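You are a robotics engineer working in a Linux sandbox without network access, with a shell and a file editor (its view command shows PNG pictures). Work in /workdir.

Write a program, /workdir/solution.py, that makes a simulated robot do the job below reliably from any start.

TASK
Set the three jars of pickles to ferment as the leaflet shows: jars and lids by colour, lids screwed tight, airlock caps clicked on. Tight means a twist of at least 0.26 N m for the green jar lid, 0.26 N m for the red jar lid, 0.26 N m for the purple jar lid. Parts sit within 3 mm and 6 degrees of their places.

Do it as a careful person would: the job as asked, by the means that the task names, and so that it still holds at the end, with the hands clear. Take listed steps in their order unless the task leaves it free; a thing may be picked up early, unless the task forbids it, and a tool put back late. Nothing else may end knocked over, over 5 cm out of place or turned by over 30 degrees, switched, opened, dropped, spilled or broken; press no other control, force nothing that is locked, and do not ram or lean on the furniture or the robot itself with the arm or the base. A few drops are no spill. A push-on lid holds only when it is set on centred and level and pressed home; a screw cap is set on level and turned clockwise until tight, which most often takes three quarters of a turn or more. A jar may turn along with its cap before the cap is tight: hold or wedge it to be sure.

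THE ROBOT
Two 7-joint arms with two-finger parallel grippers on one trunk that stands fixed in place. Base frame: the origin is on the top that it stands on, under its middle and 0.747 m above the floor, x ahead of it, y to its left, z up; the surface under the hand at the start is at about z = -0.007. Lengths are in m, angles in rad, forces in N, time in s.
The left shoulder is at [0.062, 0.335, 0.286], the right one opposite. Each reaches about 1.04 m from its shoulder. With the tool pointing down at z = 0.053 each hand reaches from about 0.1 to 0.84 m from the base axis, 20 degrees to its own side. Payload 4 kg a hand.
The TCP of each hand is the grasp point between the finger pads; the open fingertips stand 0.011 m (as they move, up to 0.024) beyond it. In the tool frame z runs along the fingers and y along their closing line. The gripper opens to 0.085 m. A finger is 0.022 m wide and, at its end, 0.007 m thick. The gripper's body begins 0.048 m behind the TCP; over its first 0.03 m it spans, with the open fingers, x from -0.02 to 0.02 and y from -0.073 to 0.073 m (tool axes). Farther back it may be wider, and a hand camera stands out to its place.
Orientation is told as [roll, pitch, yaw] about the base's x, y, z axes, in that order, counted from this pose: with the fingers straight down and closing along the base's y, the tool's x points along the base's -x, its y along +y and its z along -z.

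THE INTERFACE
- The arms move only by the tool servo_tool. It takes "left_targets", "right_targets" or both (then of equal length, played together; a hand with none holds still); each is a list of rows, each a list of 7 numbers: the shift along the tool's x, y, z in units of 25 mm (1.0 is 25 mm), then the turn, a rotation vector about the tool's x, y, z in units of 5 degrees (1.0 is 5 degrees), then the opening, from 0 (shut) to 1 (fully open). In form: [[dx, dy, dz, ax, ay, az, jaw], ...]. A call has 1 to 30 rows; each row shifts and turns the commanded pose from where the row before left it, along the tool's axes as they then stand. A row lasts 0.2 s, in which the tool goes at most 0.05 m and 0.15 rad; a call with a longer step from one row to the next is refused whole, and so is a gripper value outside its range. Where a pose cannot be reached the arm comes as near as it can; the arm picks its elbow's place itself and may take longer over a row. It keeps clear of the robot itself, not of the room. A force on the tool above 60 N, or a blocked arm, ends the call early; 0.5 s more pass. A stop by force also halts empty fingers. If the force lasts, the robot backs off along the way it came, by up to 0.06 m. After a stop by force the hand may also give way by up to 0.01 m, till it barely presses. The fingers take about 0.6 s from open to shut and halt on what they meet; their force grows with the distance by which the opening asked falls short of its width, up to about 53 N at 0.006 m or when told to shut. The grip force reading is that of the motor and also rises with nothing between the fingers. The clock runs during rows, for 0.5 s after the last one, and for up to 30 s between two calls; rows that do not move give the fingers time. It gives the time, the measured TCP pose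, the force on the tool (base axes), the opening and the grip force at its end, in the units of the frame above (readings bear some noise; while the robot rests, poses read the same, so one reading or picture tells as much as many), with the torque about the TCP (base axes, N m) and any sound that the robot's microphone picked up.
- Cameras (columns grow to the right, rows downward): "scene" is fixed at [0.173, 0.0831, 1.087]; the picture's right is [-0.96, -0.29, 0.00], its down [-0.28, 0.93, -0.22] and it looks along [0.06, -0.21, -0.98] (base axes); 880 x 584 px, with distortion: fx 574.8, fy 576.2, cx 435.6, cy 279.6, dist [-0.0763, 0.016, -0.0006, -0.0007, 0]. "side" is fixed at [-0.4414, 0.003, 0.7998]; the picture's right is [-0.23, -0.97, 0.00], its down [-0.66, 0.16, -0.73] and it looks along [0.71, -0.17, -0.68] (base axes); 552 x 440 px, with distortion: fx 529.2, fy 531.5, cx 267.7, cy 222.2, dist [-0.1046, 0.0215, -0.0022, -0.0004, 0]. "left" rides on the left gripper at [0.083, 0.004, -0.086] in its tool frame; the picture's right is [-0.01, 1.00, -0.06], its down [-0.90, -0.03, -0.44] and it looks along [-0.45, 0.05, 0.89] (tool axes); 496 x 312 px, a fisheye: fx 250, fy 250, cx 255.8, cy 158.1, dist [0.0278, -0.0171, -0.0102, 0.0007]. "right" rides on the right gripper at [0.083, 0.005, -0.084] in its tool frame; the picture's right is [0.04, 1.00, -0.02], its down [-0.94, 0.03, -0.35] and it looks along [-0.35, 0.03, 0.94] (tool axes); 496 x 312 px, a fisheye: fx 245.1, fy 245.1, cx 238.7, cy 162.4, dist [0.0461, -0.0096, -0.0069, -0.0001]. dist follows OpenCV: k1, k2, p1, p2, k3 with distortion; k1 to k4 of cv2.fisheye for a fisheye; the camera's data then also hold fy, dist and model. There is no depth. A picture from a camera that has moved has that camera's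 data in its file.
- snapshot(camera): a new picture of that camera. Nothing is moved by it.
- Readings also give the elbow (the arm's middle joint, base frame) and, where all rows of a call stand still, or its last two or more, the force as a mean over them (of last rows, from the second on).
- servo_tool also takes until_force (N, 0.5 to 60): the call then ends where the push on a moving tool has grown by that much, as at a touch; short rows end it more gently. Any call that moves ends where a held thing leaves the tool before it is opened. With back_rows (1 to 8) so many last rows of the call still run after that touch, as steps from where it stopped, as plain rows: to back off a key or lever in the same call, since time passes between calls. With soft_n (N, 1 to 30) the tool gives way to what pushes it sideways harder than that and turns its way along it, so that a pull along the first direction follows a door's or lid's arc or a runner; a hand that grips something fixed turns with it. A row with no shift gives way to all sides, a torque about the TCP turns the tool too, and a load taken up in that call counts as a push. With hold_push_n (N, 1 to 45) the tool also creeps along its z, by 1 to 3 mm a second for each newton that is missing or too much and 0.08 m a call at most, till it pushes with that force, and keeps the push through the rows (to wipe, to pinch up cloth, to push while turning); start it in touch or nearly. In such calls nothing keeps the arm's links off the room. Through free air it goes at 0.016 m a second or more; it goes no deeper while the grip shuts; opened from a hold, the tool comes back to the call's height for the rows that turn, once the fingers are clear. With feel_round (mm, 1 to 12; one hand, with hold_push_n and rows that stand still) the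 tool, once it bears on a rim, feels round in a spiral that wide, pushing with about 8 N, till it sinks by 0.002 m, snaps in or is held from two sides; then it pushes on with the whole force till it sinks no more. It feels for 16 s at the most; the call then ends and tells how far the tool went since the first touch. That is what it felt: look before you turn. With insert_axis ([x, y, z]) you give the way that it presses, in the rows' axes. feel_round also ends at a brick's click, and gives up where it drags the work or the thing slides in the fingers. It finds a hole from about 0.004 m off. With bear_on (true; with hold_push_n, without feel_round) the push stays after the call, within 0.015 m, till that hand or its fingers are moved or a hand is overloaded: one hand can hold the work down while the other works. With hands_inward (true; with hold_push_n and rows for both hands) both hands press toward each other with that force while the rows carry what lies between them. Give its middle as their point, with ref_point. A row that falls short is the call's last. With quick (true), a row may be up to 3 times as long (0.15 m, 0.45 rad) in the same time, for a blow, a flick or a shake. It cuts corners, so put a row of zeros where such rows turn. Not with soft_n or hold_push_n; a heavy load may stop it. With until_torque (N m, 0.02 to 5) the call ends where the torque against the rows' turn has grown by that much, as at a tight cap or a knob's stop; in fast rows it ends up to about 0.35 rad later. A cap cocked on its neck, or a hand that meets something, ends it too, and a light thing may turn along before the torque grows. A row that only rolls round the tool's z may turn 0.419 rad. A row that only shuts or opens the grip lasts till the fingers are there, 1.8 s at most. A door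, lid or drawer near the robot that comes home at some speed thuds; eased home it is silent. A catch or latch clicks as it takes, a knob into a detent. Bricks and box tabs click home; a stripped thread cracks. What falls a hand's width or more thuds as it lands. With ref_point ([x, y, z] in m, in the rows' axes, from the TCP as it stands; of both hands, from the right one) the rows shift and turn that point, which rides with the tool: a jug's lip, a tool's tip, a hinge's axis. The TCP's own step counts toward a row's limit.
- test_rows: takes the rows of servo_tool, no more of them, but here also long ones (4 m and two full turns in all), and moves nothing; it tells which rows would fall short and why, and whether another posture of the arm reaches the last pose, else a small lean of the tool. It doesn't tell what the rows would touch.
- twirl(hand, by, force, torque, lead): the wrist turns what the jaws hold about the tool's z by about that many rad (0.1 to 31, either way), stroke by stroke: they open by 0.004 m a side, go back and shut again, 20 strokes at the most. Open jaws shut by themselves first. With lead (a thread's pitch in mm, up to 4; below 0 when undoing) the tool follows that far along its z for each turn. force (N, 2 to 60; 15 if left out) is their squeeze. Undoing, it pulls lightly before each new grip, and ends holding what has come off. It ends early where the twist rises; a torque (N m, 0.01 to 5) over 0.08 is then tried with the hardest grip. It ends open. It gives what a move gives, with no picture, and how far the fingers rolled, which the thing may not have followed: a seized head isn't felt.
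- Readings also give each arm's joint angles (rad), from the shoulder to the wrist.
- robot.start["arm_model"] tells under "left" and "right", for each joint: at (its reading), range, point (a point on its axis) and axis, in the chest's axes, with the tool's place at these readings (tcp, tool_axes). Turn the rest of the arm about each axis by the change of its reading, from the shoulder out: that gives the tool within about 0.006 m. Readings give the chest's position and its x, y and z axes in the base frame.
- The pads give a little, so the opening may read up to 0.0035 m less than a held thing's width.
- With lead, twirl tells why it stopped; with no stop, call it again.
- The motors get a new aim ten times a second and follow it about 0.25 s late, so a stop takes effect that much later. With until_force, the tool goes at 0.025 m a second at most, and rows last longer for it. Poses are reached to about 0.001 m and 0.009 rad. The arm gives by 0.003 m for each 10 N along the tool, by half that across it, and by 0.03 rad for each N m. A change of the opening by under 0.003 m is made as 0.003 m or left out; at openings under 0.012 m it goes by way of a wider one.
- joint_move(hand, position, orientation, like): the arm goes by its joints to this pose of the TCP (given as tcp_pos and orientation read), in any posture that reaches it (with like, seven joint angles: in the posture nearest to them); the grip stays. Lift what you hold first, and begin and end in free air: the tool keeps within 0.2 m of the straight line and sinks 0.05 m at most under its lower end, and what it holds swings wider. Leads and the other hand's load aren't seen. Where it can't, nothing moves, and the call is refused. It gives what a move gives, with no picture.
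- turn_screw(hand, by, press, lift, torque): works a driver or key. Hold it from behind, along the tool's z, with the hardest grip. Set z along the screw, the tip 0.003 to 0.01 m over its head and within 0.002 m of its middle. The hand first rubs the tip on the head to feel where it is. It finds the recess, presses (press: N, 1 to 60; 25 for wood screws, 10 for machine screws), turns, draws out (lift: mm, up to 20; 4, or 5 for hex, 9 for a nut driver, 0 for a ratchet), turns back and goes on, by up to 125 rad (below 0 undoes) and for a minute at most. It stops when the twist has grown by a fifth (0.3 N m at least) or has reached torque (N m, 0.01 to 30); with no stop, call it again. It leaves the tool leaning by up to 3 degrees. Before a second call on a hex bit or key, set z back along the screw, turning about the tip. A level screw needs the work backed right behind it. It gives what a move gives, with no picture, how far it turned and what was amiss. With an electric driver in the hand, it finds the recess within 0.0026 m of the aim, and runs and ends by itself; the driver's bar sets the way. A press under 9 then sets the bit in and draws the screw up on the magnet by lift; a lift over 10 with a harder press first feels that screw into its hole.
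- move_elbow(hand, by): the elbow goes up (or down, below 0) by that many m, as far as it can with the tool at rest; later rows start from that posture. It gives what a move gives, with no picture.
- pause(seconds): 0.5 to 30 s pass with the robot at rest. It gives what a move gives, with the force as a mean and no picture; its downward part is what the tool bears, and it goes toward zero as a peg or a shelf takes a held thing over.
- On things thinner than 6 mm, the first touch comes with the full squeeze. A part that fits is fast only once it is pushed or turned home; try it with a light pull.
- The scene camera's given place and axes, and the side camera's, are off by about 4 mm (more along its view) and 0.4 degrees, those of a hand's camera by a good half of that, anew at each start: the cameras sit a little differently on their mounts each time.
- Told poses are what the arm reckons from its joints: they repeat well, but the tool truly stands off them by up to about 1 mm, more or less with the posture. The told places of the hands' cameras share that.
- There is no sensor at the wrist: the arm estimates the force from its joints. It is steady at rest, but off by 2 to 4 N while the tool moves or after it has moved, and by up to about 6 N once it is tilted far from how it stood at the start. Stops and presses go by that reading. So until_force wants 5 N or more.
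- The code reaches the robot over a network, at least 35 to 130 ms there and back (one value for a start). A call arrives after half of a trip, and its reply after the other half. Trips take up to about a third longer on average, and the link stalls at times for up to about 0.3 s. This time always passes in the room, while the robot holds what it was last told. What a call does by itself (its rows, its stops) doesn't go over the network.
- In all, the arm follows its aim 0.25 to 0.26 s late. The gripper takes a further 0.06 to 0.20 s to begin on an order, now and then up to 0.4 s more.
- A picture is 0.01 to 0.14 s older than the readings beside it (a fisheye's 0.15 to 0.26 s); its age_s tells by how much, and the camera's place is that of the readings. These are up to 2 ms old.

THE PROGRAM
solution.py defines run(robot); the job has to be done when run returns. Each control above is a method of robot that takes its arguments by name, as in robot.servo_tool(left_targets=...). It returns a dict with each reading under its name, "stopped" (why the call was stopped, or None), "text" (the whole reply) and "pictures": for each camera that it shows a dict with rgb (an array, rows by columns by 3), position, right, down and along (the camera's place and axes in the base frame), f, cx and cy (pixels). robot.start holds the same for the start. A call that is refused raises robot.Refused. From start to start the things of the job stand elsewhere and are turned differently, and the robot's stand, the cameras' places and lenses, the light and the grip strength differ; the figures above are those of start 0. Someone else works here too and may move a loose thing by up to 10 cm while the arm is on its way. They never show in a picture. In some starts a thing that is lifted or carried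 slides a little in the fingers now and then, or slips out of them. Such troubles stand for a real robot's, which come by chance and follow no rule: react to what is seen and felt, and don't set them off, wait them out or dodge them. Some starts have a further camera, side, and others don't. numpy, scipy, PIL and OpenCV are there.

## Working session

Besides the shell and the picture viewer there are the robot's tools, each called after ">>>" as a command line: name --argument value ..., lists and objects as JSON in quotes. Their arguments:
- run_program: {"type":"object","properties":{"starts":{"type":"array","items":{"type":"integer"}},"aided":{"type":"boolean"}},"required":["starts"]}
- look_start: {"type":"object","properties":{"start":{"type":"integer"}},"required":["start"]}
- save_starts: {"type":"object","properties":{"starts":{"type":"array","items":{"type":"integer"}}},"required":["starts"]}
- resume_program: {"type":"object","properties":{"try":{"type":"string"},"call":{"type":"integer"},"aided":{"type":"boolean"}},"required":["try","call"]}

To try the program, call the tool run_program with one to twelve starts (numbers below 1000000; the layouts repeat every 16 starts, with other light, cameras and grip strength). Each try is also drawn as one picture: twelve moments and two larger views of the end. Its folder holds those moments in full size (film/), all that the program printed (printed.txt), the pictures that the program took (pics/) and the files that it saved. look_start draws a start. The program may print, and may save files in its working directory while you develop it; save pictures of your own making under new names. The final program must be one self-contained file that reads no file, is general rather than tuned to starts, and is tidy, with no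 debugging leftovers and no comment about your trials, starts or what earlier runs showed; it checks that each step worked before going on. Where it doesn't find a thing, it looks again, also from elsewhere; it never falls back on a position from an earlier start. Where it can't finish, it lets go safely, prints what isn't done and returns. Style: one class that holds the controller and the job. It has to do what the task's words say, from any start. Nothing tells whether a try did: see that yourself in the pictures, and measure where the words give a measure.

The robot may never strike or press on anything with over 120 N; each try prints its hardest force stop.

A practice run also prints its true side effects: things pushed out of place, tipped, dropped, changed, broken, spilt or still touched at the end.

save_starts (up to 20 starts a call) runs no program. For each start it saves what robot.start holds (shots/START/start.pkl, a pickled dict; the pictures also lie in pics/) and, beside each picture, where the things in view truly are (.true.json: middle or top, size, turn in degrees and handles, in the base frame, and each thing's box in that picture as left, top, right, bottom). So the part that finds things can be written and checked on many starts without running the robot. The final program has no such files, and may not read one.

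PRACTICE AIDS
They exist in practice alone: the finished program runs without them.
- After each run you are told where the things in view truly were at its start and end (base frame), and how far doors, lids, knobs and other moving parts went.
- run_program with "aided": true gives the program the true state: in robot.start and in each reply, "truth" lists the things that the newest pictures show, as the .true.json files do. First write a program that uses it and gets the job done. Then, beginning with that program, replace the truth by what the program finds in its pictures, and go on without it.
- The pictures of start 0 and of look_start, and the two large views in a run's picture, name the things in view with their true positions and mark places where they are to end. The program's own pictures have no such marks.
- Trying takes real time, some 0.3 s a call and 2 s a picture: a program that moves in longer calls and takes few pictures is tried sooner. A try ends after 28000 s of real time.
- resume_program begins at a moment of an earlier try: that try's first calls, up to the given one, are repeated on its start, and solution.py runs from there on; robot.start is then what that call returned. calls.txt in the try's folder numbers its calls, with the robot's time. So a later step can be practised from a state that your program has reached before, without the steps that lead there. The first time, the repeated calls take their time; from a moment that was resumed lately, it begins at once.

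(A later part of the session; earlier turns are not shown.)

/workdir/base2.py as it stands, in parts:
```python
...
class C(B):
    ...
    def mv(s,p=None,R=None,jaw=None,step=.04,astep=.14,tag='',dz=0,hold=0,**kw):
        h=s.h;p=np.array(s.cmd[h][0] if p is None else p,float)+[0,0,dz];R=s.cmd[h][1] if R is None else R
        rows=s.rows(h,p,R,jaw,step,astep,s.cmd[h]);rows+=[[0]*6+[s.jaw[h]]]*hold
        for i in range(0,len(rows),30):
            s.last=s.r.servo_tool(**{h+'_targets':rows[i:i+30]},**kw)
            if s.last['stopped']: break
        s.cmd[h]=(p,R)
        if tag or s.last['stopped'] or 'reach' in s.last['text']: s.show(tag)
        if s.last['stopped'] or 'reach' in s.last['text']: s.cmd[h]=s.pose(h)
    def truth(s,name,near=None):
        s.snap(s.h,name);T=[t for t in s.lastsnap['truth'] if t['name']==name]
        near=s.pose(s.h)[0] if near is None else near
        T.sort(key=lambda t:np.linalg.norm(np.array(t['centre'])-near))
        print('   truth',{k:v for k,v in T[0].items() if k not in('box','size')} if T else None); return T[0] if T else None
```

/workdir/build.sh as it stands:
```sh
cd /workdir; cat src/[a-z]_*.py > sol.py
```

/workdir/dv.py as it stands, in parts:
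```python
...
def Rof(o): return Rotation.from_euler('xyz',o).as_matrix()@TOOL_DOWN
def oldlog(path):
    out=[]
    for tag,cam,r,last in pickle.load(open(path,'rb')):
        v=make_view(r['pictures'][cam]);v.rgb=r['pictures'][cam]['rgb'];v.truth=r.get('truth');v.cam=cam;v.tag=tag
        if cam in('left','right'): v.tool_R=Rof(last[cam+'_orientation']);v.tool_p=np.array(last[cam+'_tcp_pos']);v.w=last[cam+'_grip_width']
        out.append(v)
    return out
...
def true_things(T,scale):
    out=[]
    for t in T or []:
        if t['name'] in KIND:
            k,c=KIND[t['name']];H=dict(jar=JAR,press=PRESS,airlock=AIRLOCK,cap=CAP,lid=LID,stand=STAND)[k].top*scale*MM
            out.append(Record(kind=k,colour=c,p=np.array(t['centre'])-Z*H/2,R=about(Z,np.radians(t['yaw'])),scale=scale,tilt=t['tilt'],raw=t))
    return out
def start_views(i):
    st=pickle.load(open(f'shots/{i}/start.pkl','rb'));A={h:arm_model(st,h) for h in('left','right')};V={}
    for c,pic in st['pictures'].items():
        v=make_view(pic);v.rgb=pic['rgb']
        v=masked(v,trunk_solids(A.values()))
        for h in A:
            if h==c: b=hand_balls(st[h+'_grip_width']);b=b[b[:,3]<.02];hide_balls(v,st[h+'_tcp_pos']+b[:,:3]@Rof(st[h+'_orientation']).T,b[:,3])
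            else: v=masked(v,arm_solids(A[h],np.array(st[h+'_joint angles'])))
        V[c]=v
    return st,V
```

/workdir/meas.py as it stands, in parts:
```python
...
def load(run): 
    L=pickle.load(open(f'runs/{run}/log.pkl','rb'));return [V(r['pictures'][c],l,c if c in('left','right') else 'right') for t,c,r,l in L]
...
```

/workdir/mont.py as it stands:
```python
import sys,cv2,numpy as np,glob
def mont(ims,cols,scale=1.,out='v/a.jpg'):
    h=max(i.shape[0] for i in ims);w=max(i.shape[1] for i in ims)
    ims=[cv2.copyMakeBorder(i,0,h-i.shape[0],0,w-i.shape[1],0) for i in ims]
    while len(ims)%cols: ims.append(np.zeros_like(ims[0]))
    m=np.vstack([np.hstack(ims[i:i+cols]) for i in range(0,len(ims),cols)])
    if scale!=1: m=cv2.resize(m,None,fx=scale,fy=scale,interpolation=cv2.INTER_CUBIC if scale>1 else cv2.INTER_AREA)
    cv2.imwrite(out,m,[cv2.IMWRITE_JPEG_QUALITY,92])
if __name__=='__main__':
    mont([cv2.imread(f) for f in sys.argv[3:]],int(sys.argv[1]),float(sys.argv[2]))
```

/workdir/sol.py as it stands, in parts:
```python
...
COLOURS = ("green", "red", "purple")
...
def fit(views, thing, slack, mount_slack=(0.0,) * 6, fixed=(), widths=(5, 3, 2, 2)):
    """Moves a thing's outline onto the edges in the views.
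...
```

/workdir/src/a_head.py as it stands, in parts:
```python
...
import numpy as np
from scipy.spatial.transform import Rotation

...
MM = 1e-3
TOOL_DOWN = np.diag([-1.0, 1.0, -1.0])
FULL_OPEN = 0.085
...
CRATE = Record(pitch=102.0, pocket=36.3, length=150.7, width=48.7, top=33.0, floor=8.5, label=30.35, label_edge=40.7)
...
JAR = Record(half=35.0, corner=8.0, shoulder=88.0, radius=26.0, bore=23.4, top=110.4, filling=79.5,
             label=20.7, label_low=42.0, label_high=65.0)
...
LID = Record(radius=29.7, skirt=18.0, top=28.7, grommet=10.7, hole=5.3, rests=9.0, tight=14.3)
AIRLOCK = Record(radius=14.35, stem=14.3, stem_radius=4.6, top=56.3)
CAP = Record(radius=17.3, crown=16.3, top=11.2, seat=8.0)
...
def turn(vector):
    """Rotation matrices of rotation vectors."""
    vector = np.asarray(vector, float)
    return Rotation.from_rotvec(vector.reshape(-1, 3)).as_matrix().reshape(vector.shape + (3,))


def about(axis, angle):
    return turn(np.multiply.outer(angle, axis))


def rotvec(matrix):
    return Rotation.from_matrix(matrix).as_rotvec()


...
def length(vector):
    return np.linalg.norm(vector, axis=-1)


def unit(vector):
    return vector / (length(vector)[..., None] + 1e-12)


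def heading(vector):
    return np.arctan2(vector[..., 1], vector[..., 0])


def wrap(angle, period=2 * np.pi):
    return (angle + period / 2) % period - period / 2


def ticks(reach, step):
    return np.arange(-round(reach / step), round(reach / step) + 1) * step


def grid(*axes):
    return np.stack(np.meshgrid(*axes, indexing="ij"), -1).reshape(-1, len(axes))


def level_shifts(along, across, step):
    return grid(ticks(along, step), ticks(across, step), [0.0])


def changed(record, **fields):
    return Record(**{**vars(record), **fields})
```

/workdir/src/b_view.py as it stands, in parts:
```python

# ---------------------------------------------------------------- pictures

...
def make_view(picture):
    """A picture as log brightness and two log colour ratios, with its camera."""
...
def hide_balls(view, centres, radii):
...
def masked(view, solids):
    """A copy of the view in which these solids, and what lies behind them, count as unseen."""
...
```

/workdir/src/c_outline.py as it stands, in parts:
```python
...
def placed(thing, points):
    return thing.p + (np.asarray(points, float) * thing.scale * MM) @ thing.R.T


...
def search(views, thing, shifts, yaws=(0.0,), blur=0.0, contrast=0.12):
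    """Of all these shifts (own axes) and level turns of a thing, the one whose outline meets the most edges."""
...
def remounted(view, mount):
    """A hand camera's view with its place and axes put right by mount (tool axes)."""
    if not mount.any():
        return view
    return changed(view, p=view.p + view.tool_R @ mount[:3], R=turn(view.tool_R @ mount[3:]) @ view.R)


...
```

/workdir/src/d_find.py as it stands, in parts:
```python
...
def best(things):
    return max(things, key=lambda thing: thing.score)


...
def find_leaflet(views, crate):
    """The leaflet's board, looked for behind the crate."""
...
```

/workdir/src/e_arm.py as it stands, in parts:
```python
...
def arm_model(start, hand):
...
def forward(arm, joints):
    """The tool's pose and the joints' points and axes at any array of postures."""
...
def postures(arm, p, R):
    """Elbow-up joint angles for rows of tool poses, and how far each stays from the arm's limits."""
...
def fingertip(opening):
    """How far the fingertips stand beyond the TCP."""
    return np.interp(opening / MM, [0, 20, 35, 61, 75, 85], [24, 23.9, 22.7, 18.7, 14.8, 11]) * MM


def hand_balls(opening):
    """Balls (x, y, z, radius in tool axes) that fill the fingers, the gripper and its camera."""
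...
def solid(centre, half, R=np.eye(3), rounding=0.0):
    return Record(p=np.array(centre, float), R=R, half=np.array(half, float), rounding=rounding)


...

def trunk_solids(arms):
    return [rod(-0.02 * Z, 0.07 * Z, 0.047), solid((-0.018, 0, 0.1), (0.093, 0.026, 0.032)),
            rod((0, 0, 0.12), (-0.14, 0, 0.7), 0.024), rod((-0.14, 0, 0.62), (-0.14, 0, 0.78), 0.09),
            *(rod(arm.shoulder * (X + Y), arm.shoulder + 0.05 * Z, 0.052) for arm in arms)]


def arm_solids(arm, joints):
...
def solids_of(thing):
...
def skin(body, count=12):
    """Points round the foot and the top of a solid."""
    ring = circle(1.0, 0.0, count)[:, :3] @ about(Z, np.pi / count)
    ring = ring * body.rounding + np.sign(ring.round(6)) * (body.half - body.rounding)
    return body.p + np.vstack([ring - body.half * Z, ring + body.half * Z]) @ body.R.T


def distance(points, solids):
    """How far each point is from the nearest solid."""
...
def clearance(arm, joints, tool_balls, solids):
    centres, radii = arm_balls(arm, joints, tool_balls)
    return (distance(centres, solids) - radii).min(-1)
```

```bash
cd /workdir && cat > src/f_plan.py <<'EOF'


# ---------------------------------------------------------------- planning

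# How each part is held (mm): its width between the pads, the lowest reach of the fingers and the
# middle of the hold; and the most that the tool may lean (degrees) while the part goes in.
HOLDS = {"jar": Record(width=52.0, low=93.0, middle=102.0, lean=21),
         "press": Record(width=6.0, low=11.0, middle=21.0, lean=6),
         "lid": Record(width=60.8, low=3.5, middle=13.0, lean=4),
         "airlock": Record(width=28.6, low=25.0, middle=38.0, lean=56),
         "cap": Record(width=34.6, low=2.0, middle=8.5, lean=16)}
HOVER = 0.08


def upright(thing):
    return thing.R[2, 2] > 0.9


def width_of(thing):
    return HOLDS[thing.kind].width * thing.scale * MM


def top_of(thing):
    return max(skin(body)[:, 2].max() for body in solids_of(thing))


def tool_axes(yaw, lean):
    return about(Z, yaw) @ about(Y, lean) @ TOOL_DOWN


def lean_of(R):
    return np.degrees(np.arccos(np.clip(-R[..., 2, 2], -1, 1)))


def grasp_angles(thing):
    """The yaws (from the thing's own) and leans under which the pads meet a thing squarely."""
    step = 180 if thing.kind == "press" or not upright(thing) else 15
    return np.radians(grid(np.arange(0, 360, step), ticks(55, 5)))


def grasp_poses(thing, angles):
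    """Tool poses that have the thing well between the pads and the fingers' lower corner clear."""
    hold, size, pad = HOLDS[thing.kind], thing.scale * MM, 0.011
    yaw, lean = angles[..., 0], angles[..., 1]
    depth = (hold.middle - hold.low) * size if upright(thing) else hold.width / 2 * size - 2.5 * MM
    R = tool_axes(yaw + heading(thing.R[:, 0 if upright(thing) else 2]), lean)
    slope = np.abs(np.sin(lean)) + 1e-9
    edge = np.minimum(pad, depth / (2 * slope))
    anchor = np.stack([np.sign(R[..., 2, 0]) * (edge - pad), 0 * edge,
                       fingertip(width_of(thing)) - (depth - edge * slope) / np.cos(lean)], -1)
    return placed(thing, hold.middle * Z) - (R @ anchor[..., None])[..., 0], R


def backed_off(p, R, height):
    """The tool's place drawn back along the fingers up to this height."""
    return p + R[..., 2] * ((height - p[..., 2]) / R[..., 2, 2])[..., None]


def aside(p, R, by=0.07):
    """The tool's place shifted level so that its camera comes over where the fingers were."""
    return p - by * unit(R[..., 0] * (X + Y))


def in_tool_axes(thing, p, R):
    return changed(thing, p=(thing.p - p) @ R, R=R.T @ thing.R)


def tool_pose(load, p, R):
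    """Where the tool has to be for its load to have this pose."""
    return p - R @ load.R.T @ load.p, R @ load.R.T


def tool_balls(opening, load=None):
    balls = [hand_balls(opening)]
    for body in solids_of(load) if load else ():
        balls += [np.pad(skin(body), ((0, 0), (0, 1))), [np.r_[body.p, body.half.min()]]]
    return np.vstack(balls)


def approach_costs(arm, stops, R, balls, solids, table):
    """How cramped it is for the tool to pass these rows of places with these axes; inf where it can't."""
    joints, rooms = zip(*(postures(arm, p, R) for p in stops))
    room = np.min(rooms, 0)
    costs = np.where((room > 0.07) & (np.ptp(joints, axis=0).max(1) < 1.2), np.maximum(1 - room / 0.3, 0) ** 2, np.inf)
    lowest = np.min([p[:, 2] for p in stops], 0) + (R[:, 2] @ balls[:, :3].T - balls[:, 3]).min(1)
    costs[lowest < table] = np.inf
    open_ = np.isfinite(costs)
    if open_.any():
        gap = np.min([clearance(arm, q[open_], balls, solids) for q in joints], 0)
        costs[open_] += np.where(gap > MM, 3 * np.maximum(1 - gap / 0.015, 0) ** 2 - 5 * np.minimum(gap - 0.06, 0), np.inf)
    return costs


def route(arm, start, goal, balls, solids):
    """Postures through which the arm gets from start to goal clear of the solids, or None."""
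    ends = forward(arm, np.array([start, goal]))
    swing, radius, height, spin = grid(ticks(1.6, 0.4), [0.2, 0.35, 0.5], [0.22, 0.33, 0.44], ticks(2.4, 1.2)).T
    places = np.c_[arm.shoulder[0] + radius * np.cos(swing), arm.shoulder[1] + radius * np.sin(swing), height]
    rises = (0.04, 0.09, 0.15)
    vias, room = postures(arm, np.vstack([places, *(ends.p + rise * Z for rise in rises)]),
                          np.vstack([tool_axes(swing + spin + np.pi, 0 * spin), *(ends.R for _ in rises)]))
    margin = min(0.015, clearance(arm, np.array([start, goal]), balls, solids).min() - 2 * MM)
    vias = vias[room > 0.07]
    nodes = np.vstack([start, goal, vias[clearance(arm, vias, balls, solids) > margin]])
    steps = length((nodes[:, None] - nodes) * [1, 1.5, 1, 1, 0.5, 0.5, 0.3])
    costs, checked = steps + 0.3, set()
    for _ in range(1500):
        before = dijkstra(costs, indices=0, return_predecessors=True)[1]
        path = [1]
        while path[0] > 0:
            path.insert(0, before[path[0]])
        if path[0] < 0:
            break
        for a, b in set(zip(path, path[1:])) - checked:
            between = np.linspace(nodes[a], nodes[b], 4 + int(steps[a, b] / 0.03))
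            if clearance(arm, between, balls, solids).min() < margin:
                costs[a, b] = 0
            checked.add((a, b))
        if all(costs[a, b] for a, b in zip(path, path[1:])):
            return nodes[path]
    return None
EOF
cat > src/g_job.py <<'EOF'


# ---------------------------------------------------------------- the job

def require(condition, trouble):
    if not condition:
        raise RuntimeError(trouble)


class PickleBatch:
    """Controls both arms and does the job."""

    def __init__(self, robot):
        self.robot, self.now = robot, robot.start
        self.hands = [Record(name=name, arm=arm_model(robot.start, name), mount=np.zeros(6), load=None, opening=FULL_OPEN)
                      for name in ("left", "right")]
        for hand in self.hands:
            hand.aim, hand.rest = self.pose(hand), self.joints(hand)
        self.hand = self.hands[0]
        self.trunk = trunk_solids([hand.arm for hand in self.hands])
        self.crate = self.leaflet = None
        self.loose, self.stacks = [], []

    # ------------------------------------------------------------ moving

    def pose(self, hand=None):
        name = (hand or self.hand).name
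        return (np.array(self.now[name + "_tcp_pos"]),
                Rotation.from_euler("xyz", self.now[name + "_orientation"]).as_matrix() @ TOOL_DOWN)

    def joints(self, hand=None):
        return np.array(self.now[(hand or self.hand).name + "_joint angles"])

    def width(self):
        return self.now[self.hand.name + "_grip_width"]

    def servo(self, p=None, R=None, speed=0.15, rest=0, **options):
        """Moves the working hand straight to a pose; tells whether it got there."""
        hand = self.hand
        start, axes = hand.aim
        p, R = start if p is None else p, axes if R is None else R
        swing = rotvec(axes.T @ R)
        count = int(np.clip(np.ceil(max(length(p - start) / (0.2 * speed), length(swing) / 0.12)), 1, 30 - rest))
        jaw = float(np.clip(hand.opening / FULL_OPEN, 0, 1))
        rows = [np.r_[(p - start) @ axes @ turn(swing * i / count) / (0.025 * count), np.degrees(swing) / (5 * count),
                      jaw].tolist() for i in range(count)]
        self.now = self.robot.servo_tool(**{hand.name + "_targets": rows + [[0.0] * 6 + [jaw]] * rest}, **options)
        arrived = not self.now["stopped"] and "as far as the arm can" not in self.now["text"]
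        hand.aim = (p, R) if arrived and "hold_push_n" not in options else self.pose()
        return arrived

    def glide(self, p, R=None, speed=0.15, **options):
        require(self.servo(p, R, speed, **options), "the hand was stopped on its way")

    def set_jaws(self, opening):
        self.hand.opening = opening
        self.servo(rest=1)

    def obstacles(self, hand, but=()):
        """The solids that this hand keeps clear of, the table aside."""
        crate = self.crate
        behind = max(0.36, *((other.arm.shoulder - crate.p) @ crate.R[:, 1] + 0.085 for other in self.hands))
        walls = [solid(crate.p + crate.R @ centre, np.ones(3), crate.R) for centre in ((0, behind + 1, 0), (1.6, 0, 0))]
        others = [body for other in self.hands if other is not hand for body in arm_solids(other.arm, other.rest)]
        things = [crate, *self.loose, *(part for stack in self.stacks for part in stack.parts)]
        return (walls + padded(others, 0.02) + padded(self.trunk, 0.008) + padded(solids_of(self.leaflet), 0.006)
                + [body for thing in things if not among(thing, but) for body in solids_of(thing)])

    def travel(self, p, R, goal=None):
        """Takes the working hand to a pose, over the things on the table."""
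        hand = self.hand
        goal = postures(hand.arm, p[None], R[None])[0][0] if goal is None else goal
        clutter = solid(self.crate.p, (2, 2, 0.05 if self.loose else 0.12))
        path = route(hand.arm, self.joints(), goal, tool_balls(self.width(), hand.load), self.obstacles(hand) + [clutter])
        require(path is not None, "there is no free way for the arm")
        for a, b in zip(path, path[1:]):
            for joints in np.linspace(a, b, 2 + int(np.abs(b - a)[:6].max() / 1.0))[1:]:
                at = forward(hand.arm, joints)
                self.now = self.robot.joint_move(hand=hand.name, position=at.p.tolist(), like=joints.tolist(),
                                                 orientation=Rotation.from_matrix(at.R @ TOOL_DOWN).as_euler("xyz").tolist())
                hand.aim = self.pose() if self.now["stopped"] else (at.p, at.R)
                require(not self.now["stopped"], "the arm was stopped on its way")

    def park(self):
        """Folds the working arm up over its own shoulder."""
        hand, arm = self.hand, self.hand.arm
        swing, spin = grid(ticks(0.3, 0.15), ticks(2.8, 0.4)).T
        p = arm.shoulder + np.c_[0.08 * np.cos(swing), 0.08 * np.sin(swing), np.full(len(swing), 0.13)]
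        R = tool_axes(swing + spin + np.pi, 0 * spin)
        joints = postures(arm, p, R)[0]
        gaps = clearance(arm, joints, tool_balls(self.width()), self.obstacles(hand))
        choice = (np.minimum(gaps, 0.05) - 0.002 * length(joints - self.joints())).argmax()
        self.travel(p[choice], R[choice])
        hand.rest = self.joints()

    def use(self, hand):
        if hand is not self.hand:
            self.park()
            self.hand = hand

    # ------------------------------------------------------------ looking

    def look(self, camera=None):
        """A new view, with the robot itself masked out."""
        camera = camera or self.hand.name
        self.now = self.robot.pause(seconds=0.5)
        view = masked(make_view(self.robot.snapshot(camera=camera)["pictures"][camera]), self.trunk)
        for hand in self.hands:
            if hand.name == camera:
                p, view.tool_R = self.pose(hand)
                view = remounted(view, hand.mount)
                fingers = hand_balls(self.now[hand.name + "_grip_width"])
                fingers = fingers[fingers[:, 3] < 0.02]
                hide_balls(view, p + fingers[:, :3] @ view.tool_R.T, fingers[:, 3])
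            else:
                view = masked(view, arm_solids(hand.arm, self.joints(hand)))
        return view

    def viewpoint(self, hand, target, span, yaw=None):
        """The cost and the tool's pose of a view of target from this far, with about this yaw if one is given."""
        yaws, leans = np.radians(grid(np.arange(0, 360, 15), [-15, 0, 15, 30, 45])).T
        R = tool_axes(yaws, leans)
        p = target - R @ (np.array([0.083, 0, -0.085]) + span * unit(np.array([-0.25, 0, 1])))
        clutter = solid(self.crate.p, (2, 2, 0.125))
        costs = approach_costs(hand.arm, [p], R, tool_balls(FULL_OPEN), self.obstacles(hand) + [clutter], -1)
        costs += 4 * leans ** 2 + (0.1 * length(postures(hand.arm, p, R)[0] - self.joints(hand)) if yaw is None
                                   else 2 * wrap(yaws - yaw) ** 2)
        return costs.min(), p[costs.argmin()], R[costs.argmin()]

    def find_crate(self):
        """Finds the crate and the leaflet, with the hands drawn further back and up at each new try."""
        for _ in range(4):
            views = [self.look(camera) for camera in ("scene", "right", "left")]
            crate = best(find_crate(view) for view in views)
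            if crate.score > 0.5:
                self.crate, self.leaflet = crate, find_leaflet(views, crate)
                return views
            for self.hand in self.hands:
                p = self.hand.aim[0]
                self.servo(p + 0.2 * (self.hand.arm.shoulder - p) * (X + Y) + 0.04 * Z, until_force=10)
        raise RuntimeError("the crate was not found")

    def touch_crate(self):
        """The table's height, as felt on the floor of the pocket nearest to the working arm."""
        crate, hand = self.crate, self.hand
        spot = min(placed(crate, [(x * CRATE.pitch, 0, CRATE.floor) for x in (-1, 0, 1)]),
                   key=lambda point: abs(length(point - hand.arm.shoulder) - 0.55)) + fingertip(0) * Z
        R = tool_axes(np.radians(np.arange(0, 360, 15)), np.zeros(24))
        stops = [np.tile(spot + rise * Z, (24, 1)) for rise in (0, 0.05, 0.14)]
        R = R[(approach_costs(hand.arm, stops, R, tool_balls(0), self.obstacles(hand, [crate]), -1)
               + np.abs(R[:, :, 1] @ crate.R[:, 1])).argmin()]
        self.set_jaws(0)
        self.travel(spot + 0.14 * Z, R)
        self.glide(spot + 0.02 * Z, R, speed=0.08)
        require(not self.servo(spot - 0.02 * Z, speed=0.01, until_force=5), "the crate's floor was not felt")
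        self.servo(hand.aim[0] - 1.5 * MM * Z, rest=1)
        height = crate.p[2] + self.pose()[0][2] - spot[2]
        self.glide(spot + 0.14 * Z)
        self.set_jaws(FULL_OPEN)
        return height

    def calibrate(self):
        """Measures the crate and how the working hand's camera sits, from views all round and by touch."""
        views = []
        spin = heading(-self.pose()[1][:, 0])
        poses = [self.viewpoint(self.hand, self.crate.p, 0.26, spin + k * np.pi / 2)[1:] for k in range(4)]
        for p, R in sorted(poses, key=lambda pose: postures(self.hand.arm, pose[0][None], pose[1][None])[0][0, 6]):
            self.travel(p, R)
            views.append(self.look())
        self.crate = measure_crate(views, self.crate)
        self.crate.p[2] = self.touch_crate()
        self.crate = measure_crate(views, self.crate, height_known=True)
        self.hand.mount = self.crate.mount
        return [remounted(view, self.hand.mount) for view in views]

    def survey_views(self):
        """Views of those parts of the table that the working hand sees better than the other."""
        views = []
        for u, v in ((-0.33, -0.17), (-0.33, 0.12), (-0.11, 0.14), (-0.11, -0.17),
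                     (0.15, -0.19), (0.38, -0.17), (0.38, 0.05), (0.17, 0.05)):
            target = self.crate.p + self.crate.R @ [u, v, 0]
            (cost, p, R), hand = min(((self.viewpoint(hand, target, 0.3), hand) for hand in self.hands),
                                     key=lambda option: option[0][0] - 0.1 * length(
                                         postures(option[1].arm, option[0][1][None], option[0][2][None])[0][0] - self.joints(option[1])))
            if hand is self.hand and np.isfinite(cost):
                self.travel(p, R)
                views.append(self.look())
        return views

    def survey(self, first=False):
        """Looks over the whole table with both hands and lists the loose things."""
        views = []
        for hand in sorted(self.hands, key=lambda one: one is not self.hand):
            self.use(hand)
            self.set_jaws(FULL_OPEN)
            views += (self.calibrate() if first else []) + self.survey_views()
        self.leaflet = fit(views, self.leaflet, [0.01, 0.01, 0.005, 0, 0, 0.03, 0.03], widths=(10, 6, 4, 3))
        self.loose = self.detect(views)

    def detect(self, views):
        return []

    def unhidden(self, view, thing):
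        """The view with all that stands in front of a thing masked out."""
        others = [*self.loose, *(part for stack in self.stacks for part in stack.parts)]
        others = [other for other in others if length((other.p - thing.p)[:2]) > 0.025 and other.kind != "stand"
                  and length((other.p - view.p)[:2]) < length((thing.p - view.p)[:2]) + (thing.kind == "crate")
                  and top_of(other) > thing.p[2] + 0.015]
        if self.hand.load:
            others.append(self.carried())
        return masked(view, [body for other in others for body in solids_of(other)])

    def measure(self, views, thing, reach=0.006):
        return measure([self.unhidden(view, thing) for view in views], thing, reach)

    def carried(self):
        p, R = self.pose()
        return changed(self.hand.load, p=p + R @ self.hand.load.p, R=R @ self.hand.load.R)

    def holding(self):
        return self.hand.load is not None and abs(self.width() - width_of(self.hand.load)) < 3.5 * MM

    def measure_load(self, view):
        require(self.holding(), f"the {self.hand.load.kind} is no longer in the fingers")
        seen = measure_held(view, self.carried())
        if seen.support > 0.5:
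            self.hand.load = in_tool_axes(changed(seen, scale=self.crate.scale), *self.pose())

    # ------------------------------------------------------------ picking and putting down

    def set_down_costs(self, hand, load, p, R, but=(), rise=0.06):
        """How cramped it is to bring a load down to each of these poses, and the tool's poses there."""
        p, R = tool_pose(load, p, R)
        stops = [p, p + rise / 2 * Z, p + rise * Z, aside(p + rise * Z, R)]
        balls = tool_balls(width_of(load) + 0.014)
        return approach_costs(hand.arm, stops, R, balls, self.obstacles(hand, but), self.crate.p[2]), p, R

    def seat_options(self, hand, load, stack, but=()):
        yaws = np.radians(np.arange(0, 360, {"jar": 90, "press": 180}.get(load.kind, 15)))
        costs, p, R = self.set_down_costs(hand, load, self.seat_of(load.kind, stack).p, about(Z, yaws) @ self.crate.R,
                                          [*stack.parts, *but])
        return costs, p, R

    def spot_options(self, hand, load, but=()):
        """The same for free spots of the table where an upright tool takes a thing well."""
        spots = self.crate.p + grid(ticks(0.36, 0.02), np.arange(-0.26, 0.15, 0.02), [0.0]) @ self.crate.R.T
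        reach = length((spots - self.hands[1].arm.shoulder)[:, :2])
        free = np.minimum(distance(spots + 0.01 * Z, self.obstacles(hand, but)), 0.1) - np.maximum(abs(reach - 0.45) - 0.13, 0)
        free -= np.maximum(abs(length((spots - hand.arm.shoulder)[:, :2]) - 0.45) - 0.2, 0)
        spot, yaw = grid(np.argsort(-free)[:12], np.arange(0, 360, 30)).T
        costs, p, R = self.set_down_costs(hand, load, spots[spot], about(Z, np.radians(yaw)), but, HOVER)
        return np.where(free[spot] > width_of(load) / 2 + 0.025, costs + 20 * (0.1 - free[spot]), np.inf), p, R

    def hover_height(self, thing):
        return max(self.crate.p[2] + HOVER, top_of(thing) + 0.025) + 0.015

    def plan_pick(self, things, stack):
        """The easiest hold of any of these things that leads to the stack, or else to a better spot."""
        options = []
        for thing, hand, spare in itertools.product(things, self.hands, (0.018, 0.009)):
            angles = grasp_angles(thing)
            p, R = grasp_poses(thing, angles)
            hover = backed_off(p, R, self.hover_height(thing))
            stops = [*np.linspace(p, hover, 4), aside(hover, R, -0.04 if thing.kind == "jar" else 0.06)]
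            opening = width_of(thing) + spare
            costs = approach_costs(hand.arm, stops, R, tool_balls(opening), self.obstacles(hand, [thing]), self.crate.p[2])
            costs += 3 * angles[:, 1] ** 2 + 0.5 * (spare < 0.01) + 0.3 * (hand is not self.hand)
            if thing.kind == "jar":
                costs += np.abs(wrap(angles[:, 0], np.pi / 2))
            options += [Record(cost=costs[i], thing=thing, hand=hand, opening=opening, angles=angles[i], R=R[i],
                               lookouts=(stops[-1][i], hover[i]), load=in_tool_axes(thing, p[i], R[i]))
                        for i in np.argsort(costs)[:40] if np.isfinite(costs[i])]
        choice = Record(cost=np.inf)
        for option in sorted(options, key=lambda one: one.cost):
            if option.cost > choice.cost - 0.2:
                break
            lean = lean_of(option.load.R)
            onward = np.inf
            if lean <= HOLDS[option.thing.kind].lean:
                onward = self.seat_options(option.hand, option.load, stack, [option.thing])[0].min() + (lean / 30) ** 2
            detour = np.inf
            if onward > 5 and option.cost + 5 < choice.cost:
                detour = 5 + 10 * (option.thing.kind == "airlock") + self.spot_options(option.hand, option.load, [option.thing])[0].min()
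            if option.cost + min(onward, detour) < choice.cost:
                choice = changed(option, cost=option.cost + min(onward, detour), direct=onward < detour)
        require(np.isfinite(choice.cost), "no hand can take it")
        return choice

    def pick(self, plan):
        self.use(plan.hand)
        hand, thing = self.hand, plan.thing
        self.set_jaws(plan.opening)
        self.travel(plan.lookouts[0], plan.R)
        views = [self.look()]
        self.glide(plan.lookouts[1], plan.R)
        views.append(self.look())
        seen = self.measure(views, thing)
        require(seen.support > 0.6, f"the {thing.kind} is not where it was")
        p, R = grasp_poses(seen, plan.angles)
        self.glide(backed_off(p, R, hand.aim[0][2] - 0.01), R)
        self.glide(p, R, until_force=7)
        self.set_jaws(0)
        hand.load = in_tool_axes(seen, *self.pose())
        hand.load.p[1] = 0
        require(self.holding(), f"the fingers did not close on the {thing.kind}")
        self.loose = [other for other in self.loose if other is not thing]
        self.measure_load(self.look())
        self.glide(p + 0.025 * Z, speed=0.05)
        self.glide(p + HOVER * Z)
        self.measure_load(self.look())

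    def let_go(self):
        """Opens the fingers just clear of the load and draws them off it; gives the thing as it was left."""
        hand = self.hand
        thing = self.carried()
        self.set_jaws(self.width() + (0.008 if thing.kind == "press" else 0.014))
        hand.load = None
        p, R = hand.aim
        self.glide(backed_off(p, R, self.hover_height(thing)), speed=0.08)
        return thing

    def put_down(self):
        """Stands the load on a free spot of the table."""
        hand = self.hand
        costs, p, R = self.spot_options(hand, hand.load)
        require(np.isfinite(costs.min()), "there is no free spot")
        p, R = p[costs.argmin()], R[costs.argmin()]
        self.travel(p + HOVER * Z, R)
        self.servo(p - 0.01 * Z, R, until_force=7)
        thing = self.let_go()
        self.loose.append(changed(thing, p=np.r_[thing.p[:2], self.crate.p[2]], R=about(Z, heading(thing.R[:, 0]))))

    # ------------------------------------------------------------ assembling

    def seat_of(self, kind, stack):
        """Where the foot of a stack's next part comes to rest (p), and how deep it is in by then."""
        size = self.crate.scale * MM
        if kind == "jar":
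            return Record(p=placed(self.crate, (stack.place, 0, CRATE.floor)), depth=(CRATE.top - CRATE.floor) * size)
        base, top, depth = {"press": (0, JAR.top, JAR.top - JAR.filling), "lid": (0, JAR.top, LID.rests),
                            "airlock": (2, LID.top, AIRLOCK.stem), "cap": (3, AIRLOCK.top, CAP.seat)}[kind]
        return Record(p=placed(stack.parts[base], top * Z) - depth * size * Z, depth=depth * size, base=base)

    def sight_seat(self, stack):
        """Brings the load beside its seat and measures both; gives the axes that the load is to have."""
        hand = self.hand
        costs, p, R = self.seat_options(hand, hand.load, stack)
        require(np.isfinite(costs.min()), "the hand can't reach the jar like this")
        costs += 0.05 * length(postures(hand.arm, p, R)[0] - self.joints())
        p, R = p[costs.argmin()], R[costs.argmin()]
        axes = R @ hand.load.R
        lookout = aside(p + 0.06 * Z, R)
        balls, solids = tool_balls(self.width(), hand.load), self.obstacles(hand)
        for _ in range(10):
            if (distance(lookout + balls[:, :3] @ R.T, solids) - balls[:, 3])[len(hand_balls(0)):].min() < 0.012:
                lookout = lookout + 0.015 * Z
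        self.travel(lookout, R)
        view = self.look()
        self.measure_load(view)
        if hand.load.kind == "jar":
            seen = self.measure([view], self.crate, 0)
            if seen.support > 0.6 and seen.seen > 0.2:
                self.crate = seen
        else:
            base = self.seat_of(hand.load.kind, stack).base
            seen = self.measure([view], stack.parts[base], 0.002)
            if seen.support > 0.5:
                stack.parts[base] = seen
        return axes

    def short_of(self, seat):
        return self.carried().p[2] - seat.p[2]

    def lower(self, seat, force, speed=0.015):
        self.servo(self.hand.aim[0] - (self.short_of(seat) + 0.008 + 0.6 * MM * force) * Z, speed=speed, until_force=force)
        require(self.holding(), f"the {self.hand.load.kind} is no longer in the fingers")

    def insert(self, stack):
        """Lowers the load into its seat until it rests there."""
        hand = self.hand
        for _ in range(3):
            axes = self.sight_seat(stack)
            seat = self.seat_of(hand.load.kind, stack)
            above = seat.p + (seat.depth + 0.006) * Z
            p, R = tool_pose(hand.load, above, axes)
            self.glide(np.r_[p[:2], hand.aim[0][2]], R)
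            self.glide(p, R, speed=0.08)
            self.measure_load(self.look())
            self.glide(*tool_pose(hand.load, above - 0.002 * Z, axes))
            self.lower(seat, 8 if hand.load.kind == "jar" else 6)
            if self.short_of(seat) > seat.depth - 3.5 * MM:
                self.servo(rest=2, hold_push_n=10, feel_round=5, insert_axis=(-Z @ hand.aim[1]).tolist())
                self.lower(seat, 6)
            if self.short_of(seat) < seat.depth - 3.5 * MM:
                return seat
            self.glide(hand.aim[0] + 0.06 * Z, speed=0.05)
        raise RuntimeError(f"the {hand.load.kind} does not go in")

    def screw_tight(self):
        hand = self.hand
        self.now = self.robot.twirl(hand=hand.name, by=14, force=25, torque=0.4, lead=3)
        hand.aim, hand.opening = self.pose(), self.width()
        require("torque asked" in self.now["text"], "the lid did not get tight")

    def assemble(self, stack):
        seat, kind = self.insert(stack), self.hand.load.kind
        if kind == "lid":
            self.screw_tight()
        if kind in ("airlock", "cap"):
            self.lower(seat, 25 if kind == "airlock" else 42, 0.01)
            self.servo(self.pose()[0])
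        part = self.let_go()
        part = self.measure([self.look()], part, 0.002)
        stack.parts.append(part)

    def recover(self):
        hand = self.hand
        if self.holding():
            self.servo(hand.aim[0] + 0.05 * Z, speed=0.05)
            self.put_down()
        else:
            hand.load = None
            p, R = hand.aim
            self.servo(backed_off(p, R, max(p[2], self.crate.p[2] + 0.16)), speed=0.08)
        self.survey()

    def install(self, kind, stack):
        for _ in range(5):
            try:
                things = [thing for thing in self.loose if thing.kind == kind and thing.colour in (None, stack.colour)]
                require(things, f"no {kind} was found")
                plan = self.plan_pick(things, stack)
                self.pick(plan)
                if plan.direct:
                    return self.assemble(stack)
                self.put_down()
            except (RuntimeError, self.robot.Refused) as trouble:
                print(f"{kind} for the {stack.colour} jar: {trouble}")
                self.recover()

    def prepare(self):
        views = self.find_crate()
        for self.hand in self.hands[::-1]:
            self.park()
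        self.leaflet = find_leaflet(views[1:] + [self.look("scene")], self.crate)
        self.survey(first=True)
        self.stacks = [Record(colour=colour, place=CRATE.pitch * (i - 1), parts=[]) for i, colour in enumerate(self.crate.colours)]

    def work(self):
        self.prepare()
        for stage, kind in enumerate(HOLDS):
            for stack in self.stacks:
                if len(stack.parts) == stage:
                    self.install(kind, stack)
        self.park()


def run(robot):
    PickleBatch(robot).work()
EOF
cat >> src/d_find.py <<'EOF'


def measure_crate(views, crate, height_known=False):
    """The crate's pose and scale, and the camera's mount, from one hand's views all round it."""
    apparent = [search([view], crate, level_shifts(0.024, 0.024, 0.002), np.radians(ticks(2, 1)), 0.002) for view in views]
    weights = np.repeat([max(one.score, 0.01) ** 3 for one in apparent], 2)[:, None]
    effect = np.vstack([np.c_[np.eye(2), -view.tool_R[:2, :2]] for view in views]) * weights
    shifts = np.concatenate([(one.p - crate.p)[:2] for one in apparent]) * weights[:, 0]
    guess = np.linalg.solve(effect.T @ effect + np.diag([0, 0, 0.01, 0.01]), effect.T @ shifts)
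    mount = np.r_[guess[2:], np.zeros(4)]
    crate = changed(crate, p=crate.p + np.r_[guess[:2], 0], R=best(apparent).R)
    crate = fit([remounted(view, mount) for view in views], crate, [0.01, 0.01, 0 if height_known else 0.01, 0, 0, 0.02, 0.03],
                [0.003, 0.003, 0.004 if height_known else 0.001, 0.005, 0.005, 0.005], widths=(5, 4, 3, 2, 2))
    return changed(crate, mount=crate.mount + mount)


def measure(views, thing, reach):
    """A thing's pose in close views, looked for within reach of where it is taken to be."""
    turns = thing.kind in ("jar", "press", "crate")
    if upright(thing):
        found = search(views, thing, level_shifts(reach, reach, MM), np.radians(ticks(1500 * reach * turns, 3)))
        found = fit(views, found, [0.003, 0.003, 0.0005, 0, 0, 0.05 * turns, 0.02], widths=(3, 2, 2))
    else:
        shifts = level_shifts(reach, reach, MM) @ thing.R
        found = search(views, thing, shifts, np.radians(ticks(12, 3)))
        found = fit(views, found, [0.0005, 0.003, 0.003, 0.05, 0, 0, 0.02], widths=(3, 2, 2))
    return changed(found, scale=thing.scale, apparent=found.scale)


def measure_held(view, thing):
    return fit([view], thing, [0.001, 0.001, 0.0005, 0.01, 0.01, 0.03 * (thing.kind in ("jar", "press")), 0.02])
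EOF
python3 - <<'EOF'
s=open('/workdir/src/a_head.py').read()
s=s.replace("from scipy.spatial","from scipy.sparse.csgraph import dijkstra\nfrom scipy.spatial")
s+='''

def among(thing, things):
    return any(thing is other for other in things)
'''
open('/workdir/src/a_head.py','w').write(s)
s=open('/workdir/src/e_arm.py').read()
s=s.replace('''def trunk_solids''','''def padded(solids, margin):
    return [changed(body, half=body.half + margin, rounding=body.rounding + margin) for body in solids]


def trunk_solids''');open('/workdir/src/e_arm.py','w').write(s)
EOF
sh build.sh; grep -h "reach" runs/*/printed.txt | cut -c1-500 | head -5; python3 - <<'EOF'
import pickle
L=pickle.load(open('/workdir/runs/007_start0/log.pkl','rb'))
print(L[1][3]['text']); print(L[1][2]['text'], L[1][2]['pictures']['right'].keys())
EOF
```

```text
t: 14.1
left_tcp_pos: [0.2803, 0.3302, 0.3305]
left_orientation: [0.0, 0.0, 0.0]
left_wrist_force: [0.7, 0.5, 0.2]
left_wrist_torque: [0.09, -0.13, 0.05]
left_grip_width: 0.0851
left_grip_force: 0.0
left_joint angles: [0.302, -0.227, 0.232, 1.974, 0.052, 1.389, 3.056]
left_elbow: [-0.027, 0.3629, 0.6959]
right_tcp_pos: [0.4312, -0.2155, 0.1595]
right_orientation: [0.005, 0.005, 2.232]
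right_wrist_force: [0.2, -0.5, -10.2]
right_wrist_torque: [-0.03, 0.07, 0.01]
right_grip_width: 0.052
right_grip_force: 52.7
right_joint angles: [0.539, 0.379, 0.316, 1.93, -0.143, 0.857, -1.061]
right_elbow: [0.1979, -0.2538, 0.6762]
right joints allow a turn about the tool's z of: [3.142, -5.411]
chest position: [0.0001, 0.0, 0.2857]
chest axes: [[1.0, 0.0, -0.0001], [0.0, 1.0, 0.0001], [0.0001, -0.0001, 1.0]]
taken dict_keys(['position', 'right', 'down', 'along', 'f', 'cx', 'cy', 'fy', 'dist', 'model', 'age_s', 'rgb'])
```

```bash
cd /workdir && grep -h -o ".\{120\}far as the arm.\{80\}" -r runs/*/printed.txt runs/*/calls.txt | head -3; python3 - <<'EOF'
import pickle
for f in ('005_start11','006_start0'):
  for l in pickle.load(open(f'/workdir/runs/{f}/log.pkl','rb')):
    for x in l[3]['text'].split('\n'):
        if 'reach' in x: print(x)
EOF
cat > fake.py <<'EOF'
from dv import *;from tr import truth
class Fake:
    class Refused(Exception): pass
    def __init__(s,st):
        s.start=st;s.now={k:v for k,v in st.items() if k!='pictures'};s.now.update(stopped=None,text='torque asked snap')
        s.A={h:arm_model(st,h) for h in('left','right')};s.n=0;s.jm=0
    def put(s,h,p,R,q=None):
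        Q,room=postures(s.A[h],p[None],R[None])
        if room[0]<.02 and q is None: print('   !! room',room,Q)
        s.now[h+'_tcp_pos']=p;s.now[h+'_orientation']=Rotation.from_matrix(R@TOOL_DOWN).as_euler('xyz');s.now[h+'_joint angles']=Q[0] if q is None else q
    def servo_tool(s,**k):
        h='left' if 'left_targets' in k else 'right';p=np.array(s.now[h+'_tcp_pos']);R=Rof(s.now[h+'_orientation']);s.n+=1
        for r in np.array(k[h+'_targets']): assert length(r[:3])<2;p=p+R@r[:3]*.025;R=R@turn(np.radians(r[3:6]*5))
        s.put(h,p,R);s.now[h+'_grip_width']=r[6]*.085;return dict(s.now)
    def joint_move(s,hand,position,orientation,like): s.jm+=1;s.put(hand,np.array(position),Rof(orientation),like);return dict(s.now)
    def pause(s,**k): return dict(s.now)
    def twirl(s,**k): return dict(s.now,**{'fingers rolled':7})
class T(PickleBatch):
    def look(s,c=None): return None
    def width(s): return width_of(s.hand.load) if s.hand.load and s.hand.opening==0 else super().width()
    def measure(s,v,t,r=0): return changed(t,support=1,seen=1)
    def measure_load(s,v): pass
    def lower(s,seat,f,speed=0): s.servo(s.hand.aim[0]-s.short_of(seat)*Z)
    def calibrate(s):
        spin=heading(-s.pose()[1][:,0]);o=[]
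        for k in range(4):
            c,p,R=s.viewpoint(s.hand,s.crate.p,.26,spin+k*np.pi/2);s.travel(p,R);o.append('%.1f/%d'%(c,lean_of(R)+.5))
        s.out.append('cal '+' '.join(o));return []
    def survey(s,first=False):
        for hand in sorted(s.hands,key=lambda one:one is not s.hand):
            s.use(hand);s.set_jaws(FULL_OPEN)
            if first: s.calibrate()
            s.out.append(f'sv{len(s.survey_views())}')
        if first: s.loose=s.T
    def plan_pick(s,*a):
        p=super().plan_pick(*a);s.out.append(f"{p.thing.kind[0]}{p.hand.name[0].upper()}{lean_of(p.R):.0f}{'' if p.direct else '*'}:{p.cost:.1f}");return p
def world(i):
    c,l,_=pickle.load(open(f'v/w{i+16 if i==11 else i}.pkl','rb'))
    tt={(t['name'],*np.round(t['centre'][:2],3)):t for t in truth(i)}
    Th=true_things(tt.values(),c.scale)
    for t in true_things(truth((i+16)%32),c.scale):
        if all(length((t.p-o.p)[:2])>.02 for o in Th if o.kind==t.kind): Th.append(t)
    for t in Th:
        t.p[2]=c.p[2]
        if t.kind=='airlock' and distance(t.p+.005*Z,[b for o in Th if o.kind=='stand' for b in solids_of(changed(o,p=np.r_[o.p[:2],c.p[2]]))])<0: t.p[2]+=.006
        if t.tilt>45: t.R=t.R@about(Y,np.pi/2);t.p=t.p+Z*.0135-t.R[:,2]*.026
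    return c,l,Th
if __name__=='__main__':
  for i in map(int,sys.argv[1:]):
    st=pickle.load(open(f'shots/{i}/start.pkl','rb'));r=Fake(st);j=T(r);j.out=[];t=time.time()
    j.crate,j.leaflet,j.T=world(i)
    def prep():
        for j.hand in j.hands[::-1]: j.park()
        j.survey(True);j.stacks=[Record(colour=c,place=102*(k-1),parts=[]) for k,c in enumerate(COLOURS)]
    j.prepare=prep
    try: j.work()
    except RuntimeError as e: print('ERR',e)
    print(i,len(j.T),'%.0fs'%(time.time()-t),r.n,r.jm,*j.out,flush=True)
EOF
export OMP_NUM_THREADS=1; python3 fake.py 0 2 3 4 5 6 7 > o1 2>&1 & python3 fake.py $(seq 8 15) > o2 2>&1; wait; cat o1 o2 | uniq -c
```

```text
right hand out of reach, approached as far as the arm can: row 12 (row 12: joint 6, 7 at its end (1 is at the shoulder); short by 0.008 m and 0.14 rad)
right hand out of reach, approached as far as the arm can: row 1 (row 1: joint 6, 7 at its end (1 is at the shoulder); short by 0.01 m and 0.14 rad)
right hand out of reach, approached as far as the arm can: row 11 (row 11: joint 4, 6 at its end (1 is at the shoulder); short by 0.002 m and 0.07 rad)
right hand out of reach, approached as far as the arm can: row 1 (row 1: joint 4, 6 at its end (1 is at the shoulder); short by 0.012 m and 0.087 rad)
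right hand out of reach, approached as far as the arm can: row 1 (row 1: joint 4 at its end (1 is at the shoulder); short by 0.002 m and 0.122 rad)
right hand out of reach, approached as far as the arm can: row 1 (row 1: joint 4 at its end (1 is at the shoulder); short by 0.004 m and 0.122 rad)
left hand out of reach, approached as far as the arm can: row 8 (row 8: joint 4, 7 at its end (1 is at the shoulder); short by 0.016 m and 0.07 rad)
      1 0 16 8s 239 98 cal 0.2/0 0.2/0 0.2/0 0.2/0 sv3 cal 0.1/0 0.1/0 0.1/0 0.1/0 sv5 jL5:0.5 jR0:0.5 jR0:0.1 pL0:0.5 pR5:3.1 pR20*:6.4 pR0:0.1 lL10*:5.7 lL0:0.1 lL15*:5.4 lL0:0.4 lR0:0.4 aR0:0.1 aR0:0.2 aR0:0.3 cR0:0.1 cR10:0.4 cR5:1.3
      1 2 16 7s 209 74 cal 0.1/0 0.1/0 0.1/0 0.1/0 sv2 cal 0.2/0 0.2/0 0.2/0 0.2/0 sv5 jR0:0.2 jR0:0.2 jR0:0.1 pR5:0.2 pL0:0.6 pL0:0.4 lL0:0.2 lR0:0.4 lR0:0.3 aR0:0.1 aR0:0.3 aR0:0.3 cR0:0.1 cR5:0.2 cR10:1.1
      1 3 16 6s 209 79 cal 0.2/0 0.2/0 0.2/0 0.4/0 sv3 cal 0.1/0 0.5/0 0.1/0 0.1/0 sv5 jR10:0.3 jR0:0.2 jR5:0.1 pR0:0.1 pL5:0.6 pL5:1.1 lL0:0.3 lR0:0.7 lR0:0.1 aR10:0.3 aR0:0.3 aR0:0.3 cR0:0.1 cR0:0.2 cR15:1.7
      5 press for the purple jar: no hand can take it
      1 4 16 8s 168 119 cal 0.2/0 0.2/0 0.2/0 0.2/0 sv1 cal 0.1/0 0.1/0 0.1/0 0.1/0 sv7 jR0:0.1 jR0:0.1 jR5:0.2 pR5:1.9 pL0:2.9 sv1 sv7 sv7 sv1 sv1 sv7 sv7 sv1 sv1 sv7 lR0:0.1 lR0:0.3 aR0:0.1 aR0:0.2 cR0:0.2 cR0:0.2
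      1 5 15 6s 219 83 cal 0.2/0 0.2/0 0.2/0 0.4/0 sv2 cal 0.2/0 0.4/0 0.2/0 0.2/0 sv5 jR0:0.2 jR0:0.2 jR10:0.5 pR0:0.1 pR0:0.2 pR5:0.9 lR0:0.1 lR0:0.1 lR15*:5.5 lR0:0.2 aR5:0.2 aR25:1.6 aR25:1.7 cL0:0.4 cL10:0.3 cL15:0.8
      5 press for the purple jar: no hand can take it
      1 6 15 7s 168 129 cal 0.1/0 0.1/0 0.1/0 0.3/0 sv2 cal 0.1/0 0.4/0 0.1/0 0.1/0 sv6 jR0:0.2 jR15:1.0 jR5:0.2 pR0:0.1 pL0:0.5 sv3 sv5 sv5 sv3 sv3 sv5 sv5 sv3 sv3 sv5 lR0:0.2 lR0:0.1 aR0:0.2 aR5:0.2 cR5:0.3 cR5:0.4
      1 7 16 7s 209 78 cal 0.1/0 0.1/0 0.1/0 0.2/0 sv2 cal 0.1/0 0.3/0 0.1/0 0.1/0 sv6 jR0:0.1 jR15:0.8 jR0:0.1 pR5:0.3 pR5:0.5 pR5:2.4 lR0:0.2 lL0:0.4 lR0:0.4 aR0:0.1 aR0:0.1 aR0:0.2 cR0:0.1 cR0:0.2 cR10:0.5
      1 8 17 7s 219 90 cal 0.2/0 0.2/0 0.2/0 0.2/0 sv2 cal 0.2/0 0.2/0 0.2/0 0.2/0 sv5 jR0:0.1 jR10:0.3 jR0:0.3 pR0:0.1 pR0:0.3 pR5:0.4 lR0:0.6 lR0:0.2 lL0:1.0 aR45:5.0 aL45:5.9 aR20*:16.5 aR0:0.1 cR5:0.1 cR5:0.2 cR0:0.2
      1    !! room [0.018] [[ 0.332  1.357  0.     0.061 -0.023  1.463  0.087]]
      1 9 15 6s 219 83 cal 0.2/0 0.2/0 0.2/0 0.4/0 sv2 cal 0.1/0 0.5/0 0.1/0 0.1/0 sv5 jR5:0.3 jR10:0.3 jR0:0.1 pR5:0.2 pL0:0.5 pL5:0.4 lL0:0.1 lR0:0.4 lR0:0.2 aR10:0.4 aL10:0.6 aL15:1.0 cL10:0.3 cL15:0.8 cL25*:8.5 cL0:0.1
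      1 press for the red jar: no hand can take it
      5 press for the purple jar: no hand can take it
      1 10 16 10s 191 138 cal 0.2/0 0.2/0 0.2/0 0.2/0 sv3 cal 0.2/0 0.2/0 0.2/0 0.2/0 sv5 jR5:0.3 jR0:0.1 jL0:1.0 pR5:1.1 sv6 sv3 pL35*:8.8 pL5:0.4 sv3 sv5 sv5 sv3 sv3 sv5 sv5 sv3 sv3 sv5 lR0:0.1 lL10*:5.7 lL0:0.2 aR0:0.5 aR0:0.3 cR0:0.1 cR0:0.1
      1 11 16 7s 219 81 cal 0.1/0 0.1/0 0.1/0 0.3/0 sv2 cal 0.1/0 0.3/0 0.1/0 0.1/0 sv6 jR10:0.5 jR5:0.2 jR0:0.1 pR0:0.1 pL0:0.5 pL5:1.3 lL0:0.5 lL15*:5.5 lL0:0.2 lL0:0.3 aR0:0.5 aR0:0.3 aR10:0.5 cR0:0.1 cR0:0.1 cR5:0.2
      1 12 16 7s 229 84 cal 0.2/0 0.2/0 0.2/0 0.3/0 sv3 cal 0.1/0 0.1/0 0.1/0 0.1/0 sv5 jR5:0.1 jR5:0.3 jR5:0.2 pR0:0.1 pR0:0.3 pL20*:6.0 pL5:0.3 lL0:0.6 lL0:1.6 lL10*:5.3 lR0:0.4 aR0:0.1 aR0:0.3 aR5:0.3 cR0:0.1 cR5:0.2 cR10:0.3
      1 13 15 8s 239 92 cal 0.1/0 0.1/0 0.1/0 0.1/0 sv2 cal 0.1/0 0.5/0 0.1/0 0.1/0 sv6 jR20:1.4 jR10:0.3 jR0:0.1 pR5:0.3 pL0:0.6 pL30*:6.6 pL0:0.2 lL20*:6.3 lR0:0.8 lR0:0.9 lL10*:5.6 lL0:0.4 aL10:0.4 aR0:0.4 aR0:0.2 cR0:0.1 cR0:0.2 cR15:1.4
      1 14 15 7s 209 85 cal 0.1/0 0.1/0 0.3/0 0.1/0 sv5 cal 0.2/0 0.2/0 0.2/0 0.2/0 sv4 jR5:0.3 jR0:0.2 jR10:0.5 pR5:0.2 pR5:0.5 pL0:0.5 lL0:0.1 lR0:0.4 lR0:0.3 aR5:0.2 aR10:0.4 aR10:0.7 cR5:0.5 cL10:0.6 cL15:0.7
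      1 ERR there is no free way for the arm
      1 15 15 0s 0 2
```

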